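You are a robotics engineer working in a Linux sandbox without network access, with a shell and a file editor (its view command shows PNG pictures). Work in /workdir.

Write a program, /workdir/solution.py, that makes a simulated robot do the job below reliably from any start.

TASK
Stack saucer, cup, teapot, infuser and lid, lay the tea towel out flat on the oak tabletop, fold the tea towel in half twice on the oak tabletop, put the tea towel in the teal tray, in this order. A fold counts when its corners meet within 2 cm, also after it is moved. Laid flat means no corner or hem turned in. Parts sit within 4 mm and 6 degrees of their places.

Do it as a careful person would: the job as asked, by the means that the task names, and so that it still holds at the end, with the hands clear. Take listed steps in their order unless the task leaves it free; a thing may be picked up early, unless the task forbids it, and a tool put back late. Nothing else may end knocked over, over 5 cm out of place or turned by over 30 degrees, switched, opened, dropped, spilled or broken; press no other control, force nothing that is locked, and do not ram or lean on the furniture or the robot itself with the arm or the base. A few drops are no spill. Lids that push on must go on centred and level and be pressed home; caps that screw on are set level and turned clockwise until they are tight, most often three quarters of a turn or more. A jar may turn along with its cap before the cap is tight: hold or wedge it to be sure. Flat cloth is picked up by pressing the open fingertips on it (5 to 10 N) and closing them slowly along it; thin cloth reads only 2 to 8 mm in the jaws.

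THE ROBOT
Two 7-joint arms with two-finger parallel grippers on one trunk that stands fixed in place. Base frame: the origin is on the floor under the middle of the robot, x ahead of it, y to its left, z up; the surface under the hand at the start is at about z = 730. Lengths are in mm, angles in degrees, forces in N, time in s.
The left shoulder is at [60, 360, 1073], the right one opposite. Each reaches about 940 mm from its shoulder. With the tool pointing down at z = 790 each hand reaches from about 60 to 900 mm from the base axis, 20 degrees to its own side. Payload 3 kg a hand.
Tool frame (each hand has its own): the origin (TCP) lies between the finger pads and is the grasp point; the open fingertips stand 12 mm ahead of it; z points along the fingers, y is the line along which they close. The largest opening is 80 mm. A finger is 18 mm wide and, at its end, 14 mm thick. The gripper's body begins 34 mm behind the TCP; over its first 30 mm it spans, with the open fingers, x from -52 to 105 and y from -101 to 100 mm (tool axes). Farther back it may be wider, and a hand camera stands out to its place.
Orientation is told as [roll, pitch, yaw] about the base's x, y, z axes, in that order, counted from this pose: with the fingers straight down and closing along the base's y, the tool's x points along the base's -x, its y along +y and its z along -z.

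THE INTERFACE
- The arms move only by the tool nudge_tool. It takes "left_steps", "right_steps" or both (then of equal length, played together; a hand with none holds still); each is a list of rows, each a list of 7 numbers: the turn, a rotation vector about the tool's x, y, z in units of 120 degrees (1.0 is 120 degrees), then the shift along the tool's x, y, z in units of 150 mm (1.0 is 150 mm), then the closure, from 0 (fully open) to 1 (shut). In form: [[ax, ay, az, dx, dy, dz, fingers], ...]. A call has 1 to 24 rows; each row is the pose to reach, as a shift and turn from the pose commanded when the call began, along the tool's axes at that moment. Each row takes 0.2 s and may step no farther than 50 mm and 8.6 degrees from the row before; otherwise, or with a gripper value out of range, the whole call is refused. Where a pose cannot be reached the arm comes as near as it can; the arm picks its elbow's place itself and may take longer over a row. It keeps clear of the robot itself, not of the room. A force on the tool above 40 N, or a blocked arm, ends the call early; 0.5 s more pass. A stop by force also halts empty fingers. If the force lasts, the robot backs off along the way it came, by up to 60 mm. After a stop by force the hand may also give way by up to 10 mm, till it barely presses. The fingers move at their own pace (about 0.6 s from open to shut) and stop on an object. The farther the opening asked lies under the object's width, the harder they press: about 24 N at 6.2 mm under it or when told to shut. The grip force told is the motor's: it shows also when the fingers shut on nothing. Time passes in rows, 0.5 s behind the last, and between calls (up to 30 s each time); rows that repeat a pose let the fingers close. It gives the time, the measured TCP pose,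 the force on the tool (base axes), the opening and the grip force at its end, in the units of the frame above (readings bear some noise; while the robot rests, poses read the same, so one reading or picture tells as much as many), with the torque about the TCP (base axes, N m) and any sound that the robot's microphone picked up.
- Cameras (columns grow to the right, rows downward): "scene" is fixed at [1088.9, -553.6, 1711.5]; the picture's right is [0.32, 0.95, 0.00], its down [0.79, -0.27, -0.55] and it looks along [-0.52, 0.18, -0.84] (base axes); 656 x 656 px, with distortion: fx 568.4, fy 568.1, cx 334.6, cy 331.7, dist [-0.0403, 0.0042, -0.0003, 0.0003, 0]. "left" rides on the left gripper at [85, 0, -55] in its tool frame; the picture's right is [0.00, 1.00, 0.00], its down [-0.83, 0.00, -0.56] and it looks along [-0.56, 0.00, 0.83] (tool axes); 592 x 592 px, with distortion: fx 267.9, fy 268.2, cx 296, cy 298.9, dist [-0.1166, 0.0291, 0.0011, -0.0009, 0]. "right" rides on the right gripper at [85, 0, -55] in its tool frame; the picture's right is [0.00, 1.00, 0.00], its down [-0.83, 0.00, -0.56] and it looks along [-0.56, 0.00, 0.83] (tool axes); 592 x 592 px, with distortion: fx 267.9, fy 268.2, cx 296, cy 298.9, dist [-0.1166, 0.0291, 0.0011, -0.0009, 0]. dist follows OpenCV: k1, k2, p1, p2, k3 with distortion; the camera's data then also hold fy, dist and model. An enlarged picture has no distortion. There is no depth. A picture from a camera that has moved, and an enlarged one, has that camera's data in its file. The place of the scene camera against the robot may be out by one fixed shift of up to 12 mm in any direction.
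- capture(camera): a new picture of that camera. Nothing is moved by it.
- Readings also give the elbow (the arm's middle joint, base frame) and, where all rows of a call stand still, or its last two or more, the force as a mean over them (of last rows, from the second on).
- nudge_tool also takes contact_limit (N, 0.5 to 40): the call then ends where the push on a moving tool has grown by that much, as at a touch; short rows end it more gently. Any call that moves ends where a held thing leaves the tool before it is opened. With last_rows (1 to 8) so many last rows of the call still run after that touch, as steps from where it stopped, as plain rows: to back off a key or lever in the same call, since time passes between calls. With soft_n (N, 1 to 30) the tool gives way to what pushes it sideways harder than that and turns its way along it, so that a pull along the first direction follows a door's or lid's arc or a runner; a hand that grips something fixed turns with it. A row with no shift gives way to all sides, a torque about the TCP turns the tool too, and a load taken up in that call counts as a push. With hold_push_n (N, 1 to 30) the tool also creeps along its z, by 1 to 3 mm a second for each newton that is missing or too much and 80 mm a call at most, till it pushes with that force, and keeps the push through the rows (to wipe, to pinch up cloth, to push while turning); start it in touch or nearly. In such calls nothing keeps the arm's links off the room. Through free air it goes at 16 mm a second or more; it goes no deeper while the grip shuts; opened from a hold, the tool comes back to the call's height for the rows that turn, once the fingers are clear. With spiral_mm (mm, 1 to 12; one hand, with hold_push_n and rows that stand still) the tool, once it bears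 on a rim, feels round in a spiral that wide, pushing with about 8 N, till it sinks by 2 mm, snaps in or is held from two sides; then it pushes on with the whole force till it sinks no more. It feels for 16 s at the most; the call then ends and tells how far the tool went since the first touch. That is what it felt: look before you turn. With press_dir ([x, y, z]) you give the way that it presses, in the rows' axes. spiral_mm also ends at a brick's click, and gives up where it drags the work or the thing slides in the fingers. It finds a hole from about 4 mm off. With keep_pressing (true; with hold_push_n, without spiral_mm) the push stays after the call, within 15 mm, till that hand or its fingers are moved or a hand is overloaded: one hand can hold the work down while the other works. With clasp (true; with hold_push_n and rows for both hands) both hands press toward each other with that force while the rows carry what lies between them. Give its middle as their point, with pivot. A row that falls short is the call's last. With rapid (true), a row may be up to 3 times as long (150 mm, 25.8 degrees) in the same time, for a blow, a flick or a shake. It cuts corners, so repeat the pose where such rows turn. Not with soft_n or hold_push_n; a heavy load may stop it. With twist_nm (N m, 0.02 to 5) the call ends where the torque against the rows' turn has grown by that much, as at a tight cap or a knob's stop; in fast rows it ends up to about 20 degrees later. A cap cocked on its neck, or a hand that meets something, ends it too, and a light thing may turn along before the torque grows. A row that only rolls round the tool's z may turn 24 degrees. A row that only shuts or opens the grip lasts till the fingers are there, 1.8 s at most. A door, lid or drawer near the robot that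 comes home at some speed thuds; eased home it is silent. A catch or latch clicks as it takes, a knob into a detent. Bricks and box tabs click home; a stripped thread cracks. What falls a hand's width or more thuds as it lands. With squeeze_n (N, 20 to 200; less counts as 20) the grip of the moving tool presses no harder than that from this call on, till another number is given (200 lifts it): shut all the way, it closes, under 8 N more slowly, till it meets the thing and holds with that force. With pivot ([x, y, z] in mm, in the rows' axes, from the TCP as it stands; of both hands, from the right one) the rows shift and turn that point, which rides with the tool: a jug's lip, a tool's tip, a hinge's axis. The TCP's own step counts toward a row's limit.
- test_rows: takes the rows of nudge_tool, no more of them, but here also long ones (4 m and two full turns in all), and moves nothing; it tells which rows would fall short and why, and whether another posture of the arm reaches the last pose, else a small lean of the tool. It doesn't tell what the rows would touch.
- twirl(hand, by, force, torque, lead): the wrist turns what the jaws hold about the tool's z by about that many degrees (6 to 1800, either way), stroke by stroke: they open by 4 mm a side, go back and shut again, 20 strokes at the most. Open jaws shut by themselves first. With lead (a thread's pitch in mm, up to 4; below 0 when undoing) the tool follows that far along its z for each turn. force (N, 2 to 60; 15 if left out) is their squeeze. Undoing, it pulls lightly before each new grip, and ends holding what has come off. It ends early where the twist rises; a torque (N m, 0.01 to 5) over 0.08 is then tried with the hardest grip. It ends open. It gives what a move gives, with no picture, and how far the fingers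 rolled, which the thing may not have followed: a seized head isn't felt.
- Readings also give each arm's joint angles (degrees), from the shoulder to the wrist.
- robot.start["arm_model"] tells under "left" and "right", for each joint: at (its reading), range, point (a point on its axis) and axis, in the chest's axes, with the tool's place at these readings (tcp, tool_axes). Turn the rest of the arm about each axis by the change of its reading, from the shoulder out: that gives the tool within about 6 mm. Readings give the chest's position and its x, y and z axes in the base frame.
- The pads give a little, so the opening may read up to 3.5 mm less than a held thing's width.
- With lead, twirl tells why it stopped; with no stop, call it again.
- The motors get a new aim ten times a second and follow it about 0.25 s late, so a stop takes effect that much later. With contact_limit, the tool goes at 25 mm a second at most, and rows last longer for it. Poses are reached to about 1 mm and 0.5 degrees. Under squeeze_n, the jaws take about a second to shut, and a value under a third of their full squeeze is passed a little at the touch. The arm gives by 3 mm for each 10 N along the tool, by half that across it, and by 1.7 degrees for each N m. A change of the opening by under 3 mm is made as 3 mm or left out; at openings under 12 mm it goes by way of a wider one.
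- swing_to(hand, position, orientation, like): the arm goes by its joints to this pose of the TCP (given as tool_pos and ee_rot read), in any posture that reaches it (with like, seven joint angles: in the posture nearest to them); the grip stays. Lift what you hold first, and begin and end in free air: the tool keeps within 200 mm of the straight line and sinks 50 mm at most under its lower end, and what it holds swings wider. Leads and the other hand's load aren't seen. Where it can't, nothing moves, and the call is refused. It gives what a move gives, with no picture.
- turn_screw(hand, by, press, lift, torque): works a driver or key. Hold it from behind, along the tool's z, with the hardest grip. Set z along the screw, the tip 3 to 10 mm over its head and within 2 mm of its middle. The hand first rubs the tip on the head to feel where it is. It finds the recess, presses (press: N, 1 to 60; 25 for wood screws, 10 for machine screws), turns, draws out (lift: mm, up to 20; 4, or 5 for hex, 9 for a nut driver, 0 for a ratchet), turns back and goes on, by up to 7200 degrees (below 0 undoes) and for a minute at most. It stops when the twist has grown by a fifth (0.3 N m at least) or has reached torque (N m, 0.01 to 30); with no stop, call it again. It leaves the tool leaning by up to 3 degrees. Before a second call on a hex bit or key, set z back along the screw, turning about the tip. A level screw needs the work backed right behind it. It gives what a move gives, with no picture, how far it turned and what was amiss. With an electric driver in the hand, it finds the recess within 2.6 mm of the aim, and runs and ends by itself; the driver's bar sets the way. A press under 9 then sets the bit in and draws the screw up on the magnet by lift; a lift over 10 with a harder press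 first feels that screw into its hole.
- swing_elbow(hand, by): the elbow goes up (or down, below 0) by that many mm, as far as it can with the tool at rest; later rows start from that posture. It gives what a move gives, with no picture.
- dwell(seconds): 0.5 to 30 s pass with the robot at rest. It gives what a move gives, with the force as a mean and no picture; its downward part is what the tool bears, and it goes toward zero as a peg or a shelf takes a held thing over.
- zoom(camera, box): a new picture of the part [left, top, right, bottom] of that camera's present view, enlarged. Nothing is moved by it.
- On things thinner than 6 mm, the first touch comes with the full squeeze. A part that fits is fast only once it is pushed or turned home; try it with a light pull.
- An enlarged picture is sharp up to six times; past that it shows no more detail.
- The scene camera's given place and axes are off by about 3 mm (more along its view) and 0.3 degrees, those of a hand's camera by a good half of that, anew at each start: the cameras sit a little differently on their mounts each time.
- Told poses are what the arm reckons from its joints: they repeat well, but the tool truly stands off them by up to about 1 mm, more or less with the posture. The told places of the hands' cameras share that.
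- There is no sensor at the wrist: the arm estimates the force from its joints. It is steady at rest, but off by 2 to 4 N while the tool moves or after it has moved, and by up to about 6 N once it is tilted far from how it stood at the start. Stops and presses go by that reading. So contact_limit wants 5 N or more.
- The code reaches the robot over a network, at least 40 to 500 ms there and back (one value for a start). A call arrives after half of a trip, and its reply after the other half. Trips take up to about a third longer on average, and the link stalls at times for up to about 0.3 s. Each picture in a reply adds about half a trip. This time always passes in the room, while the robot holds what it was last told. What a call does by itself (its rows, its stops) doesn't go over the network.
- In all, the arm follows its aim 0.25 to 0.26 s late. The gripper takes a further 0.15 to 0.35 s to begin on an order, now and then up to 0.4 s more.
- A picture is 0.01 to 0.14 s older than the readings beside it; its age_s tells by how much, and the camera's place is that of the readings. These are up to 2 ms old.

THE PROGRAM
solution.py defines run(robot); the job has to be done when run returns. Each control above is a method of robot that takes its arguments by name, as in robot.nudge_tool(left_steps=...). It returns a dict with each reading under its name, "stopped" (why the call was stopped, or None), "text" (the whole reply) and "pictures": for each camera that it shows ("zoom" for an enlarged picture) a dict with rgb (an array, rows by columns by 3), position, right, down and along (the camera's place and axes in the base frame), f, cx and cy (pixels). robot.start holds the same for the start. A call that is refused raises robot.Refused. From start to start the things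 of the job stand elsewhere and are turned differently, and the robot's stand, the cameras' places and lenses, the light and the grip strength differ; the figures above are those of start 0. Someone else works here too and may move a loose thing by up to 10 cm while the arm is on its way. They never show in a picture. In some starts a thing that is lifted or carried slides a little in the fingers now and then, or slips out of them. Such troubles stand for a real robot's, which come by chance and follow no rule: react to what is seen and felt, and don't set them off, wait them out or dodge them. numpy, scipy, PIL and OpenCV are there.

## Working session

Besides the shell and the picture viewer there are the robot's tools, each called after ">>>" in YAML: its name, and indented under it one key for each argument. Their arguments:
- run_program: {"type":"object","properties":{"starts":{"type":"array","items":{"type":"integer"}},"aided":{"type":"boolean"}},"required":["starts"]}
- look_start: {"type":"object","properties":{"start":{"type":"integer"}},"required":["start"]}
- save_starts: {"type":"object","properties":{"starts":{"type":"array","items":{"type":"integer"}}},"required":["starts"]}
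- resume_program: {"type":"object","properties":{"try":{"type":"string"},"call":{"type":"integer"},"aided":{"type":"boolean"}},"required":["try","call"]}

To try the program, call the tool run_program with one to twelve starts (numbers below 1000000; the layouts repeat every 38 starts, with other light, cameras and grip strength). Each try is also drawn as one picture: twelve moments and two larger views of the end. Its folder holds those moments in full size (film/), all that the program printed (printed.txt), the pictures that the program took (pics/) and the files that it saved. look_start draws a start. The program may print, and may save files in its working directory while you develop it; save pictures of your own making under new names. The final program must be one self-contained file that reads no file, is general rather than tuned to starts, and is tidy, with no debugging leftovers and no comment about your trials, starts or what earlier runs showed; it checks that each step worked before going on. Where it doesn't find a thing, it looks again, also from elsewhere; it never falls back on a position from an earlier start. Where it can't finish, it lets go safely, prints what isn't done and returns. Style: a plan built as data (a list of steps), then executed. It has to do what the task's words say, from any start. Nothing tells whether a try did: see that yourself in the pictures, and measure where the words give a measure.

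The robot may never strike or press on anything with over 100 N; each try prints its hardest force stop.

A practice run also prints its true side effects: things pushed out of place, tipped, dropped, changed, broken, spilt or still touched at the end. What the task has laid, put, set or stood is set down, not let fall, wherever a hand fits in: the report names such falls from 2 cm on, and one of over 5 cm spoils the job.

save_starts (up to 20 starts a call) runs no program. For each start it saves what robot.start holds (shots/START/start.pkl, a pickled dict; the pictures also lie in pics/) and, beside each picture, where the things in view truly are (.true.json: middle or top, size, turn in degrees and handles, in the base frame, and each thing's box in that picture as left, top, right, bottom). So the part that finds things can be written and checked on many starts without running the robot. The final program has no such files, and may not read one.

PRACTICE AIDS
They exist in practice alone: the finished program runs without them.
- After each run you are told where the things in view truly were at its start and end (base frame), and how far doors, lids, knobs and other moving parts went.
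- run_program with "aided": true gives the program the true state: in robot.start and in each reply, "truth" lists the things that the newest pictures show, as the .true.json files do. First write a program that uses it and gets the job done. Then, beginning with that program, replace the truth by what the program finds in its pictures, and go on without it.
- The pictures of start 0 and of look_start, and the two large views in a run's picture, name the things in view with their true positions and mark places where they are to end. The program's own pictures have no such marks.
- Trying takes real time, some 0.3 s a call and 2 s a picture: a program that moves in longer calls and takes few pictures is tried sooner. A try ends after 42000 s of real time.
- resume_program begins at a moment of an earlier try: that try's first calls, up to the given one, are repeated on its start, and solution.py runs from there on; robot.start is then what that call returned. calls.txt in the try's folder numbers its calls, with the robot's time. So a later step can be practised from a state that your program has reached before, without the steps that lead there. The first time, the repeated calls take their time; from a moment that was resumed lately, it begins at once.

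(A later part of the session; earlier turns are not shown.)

```bash
cd /workdir; for d in runs/053_* runs/059_* runs/060_* runs/061_*; do echo $d; grep -E "MISS|> pinch" $d/log.txt | cut -c1-140; done; ls runs | tail -30; tail -5 runs/061_start3/calls.txt
```

```text
runs/053_start3
   > pinch (2.90 2.50) TRUE[[97,-148,3],[81,127,1],[-250,123,1],[-259,-154,3]] 0.88
   > MISS hang pairs [34,-261,-17] [25,-271,-12] cross [6,-2,2] max 272 t 195.8
   > MISS fold pairs [270,-37,6] [270,-43,0] cross [-3,6,4] max 276 t 219.1
   > pinch (5.00 4.00) TRUE[[130,2,5],[-71,30,2],[-68,27,1],[133,-6,1]] 0.37
   > MISS pinch2 pairs [201,-28,3] [201,-33,0] cross [-3,6,2] max 207 t 238.6
   > MISS hang pairs [25,-6,-3] [19,-13,-2] cross [5,8,6] max 27 t 240.9
   > MISS fold pairs [37,4,0] [11,-13,0] cross [8,8,0] max 37 t 262.2
   > MISS slid pairs [1,-34,0] [-14,-9,0] cross [6,-10,0] max 34 t 279.8
   > pinch (4.30) TRUE[[37,-49,1],[31,-29,4],[34,-21,1],[22,-28,1]] 0.24
   > MISS scoop pairs [6,-20,-3] [-12,-7,0] cross [6,-14,2] max 28 t 293.1
   > MISS tray pairs [4,-2,-4] [-12,0,-3] cross [9,-16,0] max 24 t 306.6
runs/059_start3
   > MISS pressed [[201,-132,3],[195,143,1],[-201,132,1],[-196,-142,3]] f1 [397,396] max 483 w [] t 182.9
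   > MISS gap30 [[192,-134,2],[185,142,1],[-191,136,1],[-186,-142,3]] f1 [378,376] max 468 w [] t 186.4
   > MISS gap18 [[186,-134,2],[178,142,1],[-185,134,1],[-178,-143,3]] f1 [364,363] max 457 w [] t 189.1
   > MISS rose [[185,-134,3],[178,142,1],[-185,134,1],[-178,-143,3]] f1 [363,363] max 456 w [] t 191.2
   > MISS shut [[184,-135,3],[177,141,1],[-182,135,1],[-180,-142,3]] f1 [364,359] max 455 w [2.5, 2.2] t 193.9
   > MISS hang [[-9,127,33],[-2,-120,36],[-6,-138,39],[16,131,32]] f1 [25,19] max 269 w [2.5, 2.2] t 197.3
   > MISS brush [[-13,133,1],[5,-127,1],[9,-141,1],[-1,134,1]] f1 [12,15] max 275 w [2.5, 2.2] t 199.9
   > MISS down [[-2,139,6],[-3,-137,1],[4,-139,1],[1,138,1]] f1 [6,7] max 278 w [2.5, 2.2] t 202.6
   > MISS fold [[-2,139,6],[-3,-137,1],[4,-139,1],[1,138,1]] f1 [6,7] max 278 w [] t 219.4
   > MISS pressed [[2,-139,6],[3,137,1],[-4,139,1],[0,-138,1]] f1 [5,7] max 278 w [] t 231.3
   > MISS gap34 [[1,-128,5],[2,126,2],[-3,129,1],[-1,-128,1]] f1 [4,6] max 257 w [] t 234.7
   > MISS gap20 [[1,-122,4],[3,120,2],[-2,122,1],[-1,-121,1]] f1 [4,5] max 244 w [] t 238.2
   > MISS rose [[0,-122,5],[4,120,2],[0,124,1],[-2,-122,1]] f1 [5,5] max 246 w [] t 239.7
   > MISS shut [[1,-120,5],[2,120,2],[-2,122,1],[0,-120,1]] f1 [4,5] max 242 w [4.0, 4.0] t 243.4
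   > MISS hang [[2,-18,24],[0,14,31],[-1,12,15],[-1,-8,18]] f1 [12,16] max 32 w [4.0, 4.0] t 246.8
   > MISS brush [[15,4,1],[-5,0,3],[-7,-2,2],[-3,-2,1]] f1 [19,3] max 22 w [4.0, 4.0] t 251.1
   > MISS down [[12,5,1],[-4,0,3],[-6,-2,2],[-2,-2,1]] f1 [15,4] max 19 w [4.0, 4.3] t 253.0
   > MISS fold [[11,3,1],[0,1,3],[-7,-2,2],[-3,-3,1]] f1 [15,8] max 18 w [] t 268.4
runs/060_start3
   > MISS narrow [[186,-134,3],[177,144,1],[-185,134,1],[-179,-144,3]] f1 [365,362] max 457 w [] t 184.8
   > pinch (2.50 2.50) TRUE[[101,-145,3],[74,130,1],[-262,117,1],[-263,-160,3]] 0.89
   > MISS hang [[-16,126,40],[5,-118,51],[0,-142,44],[10,134,38]] f1 [27,25] max 275 w [2.5, 2.5] t 190.9
   > MISS brush [[-11,126,1],[8,-120,5],[3,-142,1],[-1,134,1]] f1 [13,23] max 276 w [2.5, 2.5] t 193.3
   > MISS down [[-9,128,6],[10,-122,4],[4,-142,1],[-4,136,1]] f1 [11,21] max 277 w [2.9, 2.5] t 196.1
   > MISS fold [[-9,128,6],[10,-122,4],[4,-142,1],[-4,136,1]] f1 [11,21] max 277 w [] t 213.0
   > MISS narrow [[-7,100,4],[7,-100,2],[2,-112,1],[-2,112,1]] f1 [12,14] max 224 w [] t 229.4
   > pinch (4.30 4.30) TRUE[[-88,-161,4],[-98,34,2],[-93,47,1],[-101,-183,1]] 0.42
   > MISS pinch2 [[-7,95,4],[3,-100,2],[-2,-113,1],[6,117,1]] f1 [26,14] max 230 w [4.3, 4.3] t 236.8
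   > MISS hang [[10,-5,36],[4,9,45],[6,7,33],[-20,-10,1]] f1 [46,13] max 53 w [4.3, 4.3] t 239.6
   > MISS brush [[20,18,1],[-9,10,3],[-10,11,1],[-2,-39,1]] f1 [61,2] max 61 w [4.3, 4.3] t 244.0
   > MISS down [[13,20,1],[-6,9,3],[-7,10,1],[-1,-39,1]] f1 [61,2] max 60 w [4.0, 4.3] t 246.6
   > MISS fold [[11,24,1],[-4,5,5],[-6,7,3],[-2,-35,1]] f1 [60,3] max 60 w [] t 268.4
   > MISS slid [[10,24,1],[-3,5,5],[-5,6,3],[-2,-35,1]] f1 [60,3] max 60 w [] t 289.1
   > MISS narrow [[9,25,1],[-4,4,6],[-6,6,4],[0,-35,1]] f1 [60,3] max 60 w [] t 299.9
   > pinch (12.20) TRUE[[49,-47,1],[31,-31,6],[32,-29,4],[-9,-30,1]] 0.27
   > MISS scoop [[10,25,1],[-4,5,6],[-6,6,4],[0,-35,1]] f1 [60,3] max 60 w [12.2] t 303.6
   > MISS rim [[7,26,1],[1,5,6],[-8,5,5],[0,-36,1]] f1 [62,9] max 61 w [12.2] t 306.0
   > MISS in [[9,19,5],[10,2,13],[-1,-2,18],[-18,-19,44]] f1 [61,13] max 60 w [12.2] t 308.4
   > MISS tray [[9,19,5],[10,2,13],[0,-2,18],[-19,-19,44]] f1 [61,12] max 60 w [] t 314.2
runs/061_start3
   > MISS narrow [[186,-134,2],[179,142,1],[-185,134,1],[-179,-142,3]] f1 [365,364] max 458 w [] t 185.1
   > pinch ((3.20 1.00) (3.20 1.00)) TRUE[[102,-156,2],[96,121,1],[-267,114,1],[-263,-163,3]] 0.93
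   > MISS hang [[-9,132,38],[-2,-128,36],[-2,-139,35],[12,135,37]] f1 [21,11] max 274 w [3.2, 3.2] t 193.1
   > MISS brush [[-1,133,1],[-4,-125,2],[-4,-142,1],[9,133,1]] f1 [10,17] max 275 w [3.2, 3.2] t 195.6
   > MISS down [[-1,138,5],[-4,-137,1],[1,-139,1],[5,138,1]] f1 [7,5] max 277 w [3.2, 3.2] t 198.3
   > MISS fold [[-1,138,5],[-4,-137,1],[1,-139,1],[5,138,1]] f1 [7,5] max 277 w [] t 213.8
   > MISS narrow [[0,119,4],[-4,-119,2],[0,-120,1],[5,121,1]] f1 [6,4] max 241 w [] t 228.0
   > pinch ((6.80 0.30) (6.10 4.70)) TRUE[[-79,-185,5],[-74,54,2],[-77,56,1],[-82,-186,1]] 0.45
   > MISS pinch2 [[1,120,5],[-4,-119,2],[-1,-121,1],[4,121,1]] f1 [5,4] max 242 w [6.8, 6.1] t 238.0
   > MISS hang [[4,-34,57],[-6,27,70],[-3,32,61],[6,-26,49]] f1 [11,11] max 66 w [6.1, 6.5] t 240.9
   > MISS brush [[30,-10,1],[-23,6,12],[-25,11,12],[19,-7,1]] f1 [11,5] max 60 w [5.8, 6.5] t 245.3
   > MISS down [[9,-12,1],[-7,6,6],[-10,16,1],[7,-10,1]] f1 [2,12] max 33 w [6.1, 6.5] t 247.2
   > MISS fold [[10,-12,1],[-8,8,4],[-10,16,1],[8,-11,1]] f1 [2,9] max 34 w [] t 263.6
   > MISS slid [[16,-16,1],[-10,11,3],[-12,18,1],[5,-13,1]] f1 [12,8] max 44 w [] t 287.1
   > MISS narrow [[16,-17,1],[-10,10,3],[-13,18,1],[6,-12,1]] f1 [11,9] max 45 w [] t 303.8
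   > pinch ((13.00 22.30)) TRUE[[29,-60,1],[34,-22,3],[39,-16,1],[26,-48,1]] 0.25
   > MISS scoop [[17,-16,1],[-10,10,3],[-12,18,1],[6,-12,1]] f1 [12,8] max 45 w [13.0] t 308.2
   > MISS rim [[16,-15,1],[-4,4,4],[-14,20,1],[2,-9,1]] f1 [15,20] max 46 w [12.6] t 310.8
   > MISS in [[5,-2,5],[9,-7,10],[-3,8,9],[-11,1,5]] f1 [16,19] max 21 w [12.6] t 313.1
   > MISS tray [[5,-2,5],[9,-7,10],[-3,8,10],[-11,1,5]] f1 [16,19] max 21 w [] t 318.6
044_start7
045_start3
046_start7
047_start3
048_start7
049_start3
050_start3
051_start3
052_start3
053_start3
054_start3
055_start3
056_start3
057_start3
058_start3
059_start3
060_start3
061_start3
062_start456
062_start457
062_start458
062_start459
062_start460
062_start463
062_start465
062_start466
062_start468
062_start471
062_start482
062_start488
177 314.3 s nudge_tool
178 315.8 s nudge_tool
179 316.2 s test_rows
180 318.6 s nudge_tool
181 318.8 s capture
```

```bash
cd /workdir; cat dev/crop.py; grep -n -E "capture|MISS" runs/061_start3/log.txt | cut -c1-110; grep -n -E "capture|zoom|MISS fold" runs/059_start3/log.txt | cut -c1-110
```

```text
import cv2,numpy as np,sys
ims=[]; S=int(sys.argv[2]); n=int(sys.argv[1])
for f in sys.argv[3:]:
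    im=cv2.imread(f); h=cv2.cvtColor(im,cv2.COLOR_BGR2HSV); m=((h[...,0]>20)&(h[...,0]<34)&(h[...,1]>170)).astype(np.uint8)
    k,l,st,c=cv2.connectedComponentsWithStats(m)
    if k>1:
        i=1+np.argmax(st[1:,4]); x,y=(st[i,:2]+st[i,2:4]//2); r=max(int(max(st[i,2:4])*0.58),40)
        im=cv2.copyMakeBorder(im,400,400,400,400,0)[y+400-r:y+400+r,x+400-r:x+400+r]
    im=cv2.resize(im,(S,S),interpolation=cv2.INTER_CUBIC); cv2.putText(im,f.split('/')[1][4:]+' '+f[-7:-4],(3,13),0,0.45,(0,0,255),1); ims.append(im)
while len(ims)%n: ims.append(0*ims[0])
cv2.imwrite('/workdir/view/a.png',np.vstack([np.hstack(ims[i:i+n]) for i in range(0,len(ims),n)]))
7:   > MISS narrow [[186,-134,2],[179,142,1],[-185,134,1],[-179,-142,3]] f1 [365,364] max 458 w [] t 185.1
15:   > MISS hang [[-9,132,38],[-2,-128,36],[-2,-139,35],[12,135,37]] f1 [21,11] max 274 w [3.2, 3.2] t 193.1
18:   > MISS brush [[-1,133,1],[-4,-125,2],[-4,-142,1],[9,133,1]] f1 [10,17] max 275 w [3.2, 3.2] t 195.6
21:   > MISS down [[-1,138,5],[-4,-137,1],[1,-139,1],[5,138,1]] f1 [7,5] max 277 w [3.2, 3.2] t 198.3
27:#20 capture right real=2 
29:#22 capture right real=4 
32:   > MISS fold [[-1,138,5],[-4,-137,1],[1,-139,1],[5,138,1]] f1 [7,5] max 277 w [] t 213.8
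40:   > MISS narrow [[0,119,4],[-4,-119,2],[0,-120,1],[5,121,1]] f1 [6,4] max 241 w [] t 228.0
45:   > MISS pinch2 [[1,120,5],[-4,-119,2],[-1,-121,1],[4,121,1]] f1 [5,4] max 242 w [6.8, 6.1] t 238.0
49:   > MISS hang [[4,-34,57],[-6,27,70],[-3,32,61],[6,-26,49]] f1 [11,11] max 66 w [6.1, 6.5] t 240.9
52:   > MISS brush [[30,-10,1],[-23,6,12],[-25,11,12],[19,-7,1]] f1 [11,5] max 60 w [5.8, 6.5] t 245.3
55:   > MISS down [[9,-12,1],[-7,6,6],[-10,16,1],[7,-10,1]] f1 [2,12] max 33 w [6.1, 6.5] t 247.2
61:#42 capture right real=2 
63:#44 capture right real=2 
66:   > MISS fold [[10,-12,1],[-8,8,4],[-10,16,1],[8,-11,1]] f1 [2,9] max 34 w [] t 263.6
77:#57 capture left real=2 
79:   > MISS slid [[16,-16,1],[-10,11,3],[-12,18,1],[5,-13,1]] f1 [12,8] max 44 w [] t 287.1
86:   > MISS narrow [[16,-17,1],[-10,10,3],[-13,18,1],[6,-12,1]] f1 [11,9] max 45 w [] t 303.8
91:   > MISS scoop [[17,-16,1],[-10,10,3],[-12,18,1],[6,-12,1]] f1 [12,8] max 45 w [13.0] t 308.2
92:#68 capture right real=2 
95:   > MISS rim [[16,-15,1],[-4,4,4],[-14,20,1],[2,-9,1]] f1 [15,20] max 46 w [12.6] t 310.8
98:   > MISS in [[5,-2,5],[9,-7,10],[-3,8,9],[-11,1,5]] f1 [16,19] max 21 w [12.6] t 313.1
102:#75 capture right real=3 
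105:   > MISS tray [[5,-2,5],[9,-7,10],[-3,8,10],[-11,1,5]] f1 [16,19] max 21 w [] t 318.6
10:#7 capture left real=2 
11:#8 capture right real=3 
14:#10 capture left real=2 
15:#11 capture right real=3 
18:#13 capture left real=2 
19:#14 capture right real=1 
23:#17 capture left real=2 
24:#18 capture right real=3 
40:#30 capture right real=2 
42:#32 capture right real=3 
45:   > MISS fold [[-2,139,6],[-3,-137,1],[4,-139,1],[1,138,1]] f1 [6,7] max 278 w [] t 219.4
55:#39 capture left real=2 
56:#40 capture right real=3 
59:#42 capture left real=2 
60:#43 capture right real=3 
63:#45 capture left real=2 
64:#46 capture right real=3 
68:#49 capture left real=3 
69:#50 capture right real=3 
85:#62 capture right real=2 
87:#64 capture right real=2 
90:   > MISS fold [[11,3,1],[0,1,3],[-7,-2,2],[-3,-3,1]] f1 [15,8] max 18 w [] t 268.4
```

```bash
cd /workdir; python dev/crop.py 3 480 runs/061_start3/shots/020.png runs/061_start3/shots/042.png runs/061_start3/shots/044.png runs/061_start3/shots/057.png runs/061_start3/shots/075.png runs/059_start3/shots/062.png
```

```text
(no output)
```

View /workdir/view/a.png

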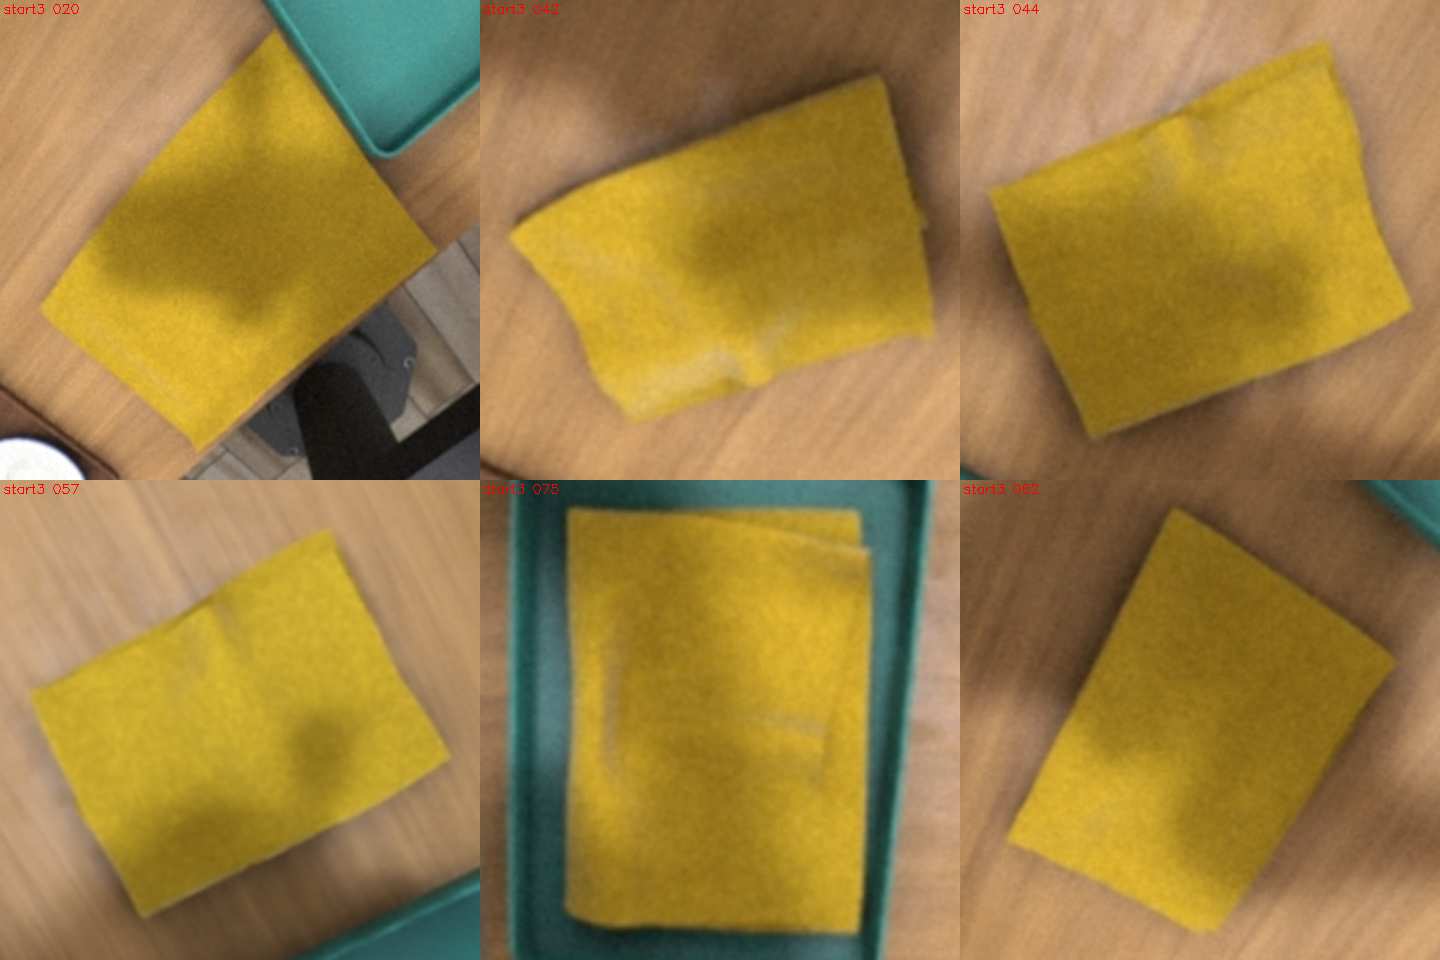

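```bash
cd /workdir; for s in 457 463 465; do echo == $s; grep -n -A7 "MISS pinch2" runs/062_start$s/log.txt | cut -c1-260 | tail -22; done; grep -h FAILED runs/062_*/log.txt | sed 's/ [0-9.]*$//' | sort | uniq -c | sort -rn
```

```text
== 457
377:   > MISS pinch2 [[1,122,1],[0,-122,1],[0,-121,5],[-2,122,5]] f1 [5,4] max 244 w [7.6, 5.7] t 528.1
378-   > choose lay the fold down 63.85 24.70 ((l [82.0, 68.0, 35.0] -75) (r [124.0, -85.0, 35.0] 105))
379-#284 nudge_tool L[5] [616.6, -111.8, 890.3] [-0.1, -7.8, -179.2] F[-0.9, 1.0, 0.5] w7.6/6 R[5] [456.6, -113.2, 890.1] [-0.1, -7.7, 1.0] F[0.6, 1.1, 0.7] w5.7/3 t=530.8 real=42 
380-   > convey TRUE[[-81,-74,23],[-79,-59,21],[-79,-52,28],[-80,-78,28]] 0.06
381-   > MISS hang [[-3,-8,23],[2,6,21],[4,13,28],[-3,-12,28]] f1 [6,10] max 26 w [7.6, 5.7] t 530.8
382-#285 nudge_tool L[20] [525.5, -59.6, 881.7] [-0.2, -7.6, -85.2] F[0.7, 0.5, 0.7] w7.1/6 R[20] [538.7, -207.8, 880.8] [0.3, -7.4, 94.0] F[-1.2, 1.7, -0.7] w5.7/3 t=534.2 real=44 STOP stopped in row 13 (right hand): the held thing left the tool; the commande
383-   > convey TRUE[[-173,11,13],[-188,14,12],[-195,14,19],[-168,12,21]] 0.07
384-   > FAILED fold the tea towel in half again the hands did not get through with the towel 534.20
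== 463
326:   > MISS pinch2 [[0,115,2],[-5,-123,3],[0,-127,2],[5,135,1]] f1 [21,6] max 262 w [4.9, 3.6] t 407.2
327-   > choose lay the fold down 65.30 13.43 ((l [102.0, 69.0, 35.0] -76) (r [144.0, -86.0, 35.0] 101))
328-#245 test_rows  real=14  left hand would fall short: row 2, 3 (row 2: the arm would meet the other arm; short by 85.0 mm and 42.0 degrees; another posture of the arm reaches the last pose) right hand would fall short: row 1, 2 (row 1: the arm would meet th
329-   > choose lay the fold down 65.78 20.89 ((l [102.0, 89.0, 35.0] -76) (r [144.0, -66.0, 35.0] 101))
330-#246 test_rows  real=5  left hand would fall short: row 2, 3 (row 2: the arm would meet the other arm; short by 87.0 mm and 42.0 degrees; another posture of the arm reaches the last pose) right hand would fall short: row 1, 2 (row 1: the arm would meet the
331-   > choose lay the fold down 66.57 20.96 ((l [-265.0, 20.0, 35.0] -91) (r [-265.0, -140.0, 35.0] 86))
332-#247 test_rows  real=3  right hand would fall short: row 1, 2 (row 1: the arm would meet the other arm; short by 137.0 mm and 3.0 degrees; another posture of the arm reaches the last pose)
333-   > choose lay the fold down 66.73 20.96 ((l [-265.0, 0.0, 35.0] -91) (r [-265.0, -160.0, 35.0] 86))
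--
591:   > MISS pinch2 [[6,-120,5],[0,122,1],[-4,121,3],[-2,-123,8]] f1 [8,5] max 244 w [5.7, 4.9] t 662.7
592-   > choose lay the fold down 64.37 11.81 ((l [102.0, 68.0, 35.0] -75) (r [144.0, -85.0, 35.0] 104))
593-#421 nudge_tool L[5] [679.8, -27.0, 889.6] [-0.2, -7.6, -164.6] F[-3.2, 1.6, 0.6] w5.7/2 R[5] [525.7, -69.7, 890.0] [0.1, -7.6, 15.0] F[0.7, 0.6, -0.7] w5.2/22 t=664.8 real=21 
594-   > convey TRUE[[-136,-90,28],[-146,-78,23],[-154,-66,29],[-144,-98,29]] 0.08
595-   > MISS hang [[7,-9,28],[0,5,23],[-4,19,29],[-3,-15,29]] f1 [11,16] max 33 w [5.7, 5.2] t 664.8
596-#422 nudge_tool L[18] [563.0, -1.7, 883.7] [0.0, -7.5, -106.4] F[-3.5, 0.9, -2.7] w5.5/3 R[18] [513.4, -144.2, 883.7] [0.0, -7.6, 70.6] F[-0.7, -0.4, -1.1] w4.9/20 t=667.0 real=35 STOP stopped in row 8 (left hand): the held thing left the tool; the command
597-   > convey TRUE[[-138,-153,20],[-154,-155,16],[-158,-161,23],[-136,-164,22]] 0.07
598-   > FAILED fold the tea towel in half again the hands did not get through with the towel 667.00
== 465
352:   > MISS pinch2 [[0,-119,3],[-7,125,2],[-4,126,1],[10,-132,2]] f1 [17,3] max 258 w [5.6, 5.9] t 458.1
353-   > choose lay the fold down 44.98 11.68 ((l [-60.0, -145.0, 35.0] 179) (r [-219.0, -144.0, 35.0] 0))
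354-#262 nudge_tool L[5] [572.7, 15.7, 889.8] [0.2, -8.0, -44.3] F[0.8, -1.8, 0.4] w5.6/0 R[5] [685.8, -93.2, 890.1] [0.3, -8.3, 135.7] F[0.2, 0.9, -2.9] w5.6/6 t=460.7 real=41  stops so far: 1, the hardest at 40 N
355-   > convey TRUE[[-183,-34,3],[-17,-16,2],[-10,-22,1],[-186,-60,2]] 0.18
356-   > MISS hang [[2,-84,3],[-17,82,2],[-11,89,1],[27,-87,2]] f1 [26,9] max 180 w [5.6, 5.6] t 460.7
357-#263 nudge_tool L[18] [555.8, 73.2, 885.7] [-0.4, -7.9, -80.8] F[4.3, -1.9, 1.2] w5.6/0 R[18] [575.8, -76.9, 885.9] [0.6, -8.0, 94.7] F[-0.5, 1.1, -3.0] w5.6/5 t=462.8 real=41 STOP stopped in row 6 (right hand): the held thing left the tool; the commanded 
358-   > convey TRUE[[-194,-22,3],[-41,-15,2],[-36,-21,1],[-192,-46,2]] 0.16
359-   > FAILED fold the tea towel in half again the hands did not get through with the towel 462.80
     17    > FAILED lay the tea towel out flat the towel's next corner did not show
      8    > FAILED lay the tea towel out flat the towel was not found
      6    > FAILED lay the tea towel out flat no place was found to hang the towel
      5    > FAILED lay the tea towel out flat a corner or hem of the towel is turned in
      4    > FAILED stand the cup on the saucer the cup does not sit on the saucer
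      4    > FAILED lay the tea towel out flat no way was found to hand the towel over
      3    > FAILED stand the teapot on the cup the teapot slipped out of the fingers
      3    > FAILED put the infuser in the teapot no hand can take the infuser to its place
      3    > FAILED fold the tea towel in half again the hands did not get through with the towel
      2    > FAILED put the infuser in the teapot the infuser could not be measured
      2    > FAILED lay the tea towel out flat the way of the left hand was barred
      2    > FAILED lay the tea towel out flat the hanging towel was not seen
      2    > FAILED lay the tea towel out flat the hanging corner was not gripped
      1    > FAILED stand the teapot on the cup the teapot does not sit on the cup
      1    > FAILED put the lid on the infuser the lid was not gripped
      1    > FAILED put the lid on the infuser the lid slipped out of the fingers
      1    > FAILED put the infuser in the teapot the infuser slipped out of the fingers
      1    > FAILED put the infuser in the teapot the infuser does not sit on the teapot
      1    > FAILED lay the tea towel out flat the towel was not gripped
      1    > FAILED lay the tea towel out flat the towel slipped out of the fingers
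      1    > FAILED lay the tea towel out flat the hands did not get through with the towel
      1    > FAILED fold the tea towel in half again the towel's edges do not meet
      1    > FAILED fold the tea towel in half again no way was found to lay the fold down
```

```bash
cd /workdir; python dev/mont.py view/a.png 2 600 runs/059_start3/shots/039.png runs/059_start3/shots/040.png runs/059_start3/shots/045.png runs/059_start3/shots/046.png; cat dev/mont.py
```

```text
import sys
from PIL import Image, ImageDraw
out, cols, size = sys.argv[1], int(sys.argv[2]), int(sys.argv[3]); fs = sys.argv[4:]
rows = (len(fs)+cols-1)//cols
im = Image.new('RGB', (cols*size, rows*size))
for i, f in enumerate(fs):
    p = Image.open(f).convert('RGB'); k = size/max(p.size); p = p.resize((int(p.size[0]*k), int(p.size[1]*k)), Image.LANCZOS)
    ImageDraw.Draw(p).text((3, 3), f.split('/')[-1], fill='red')
    im.paste(p, ((i % cols)*size, (i//cols)*size))
im.save(out)
```

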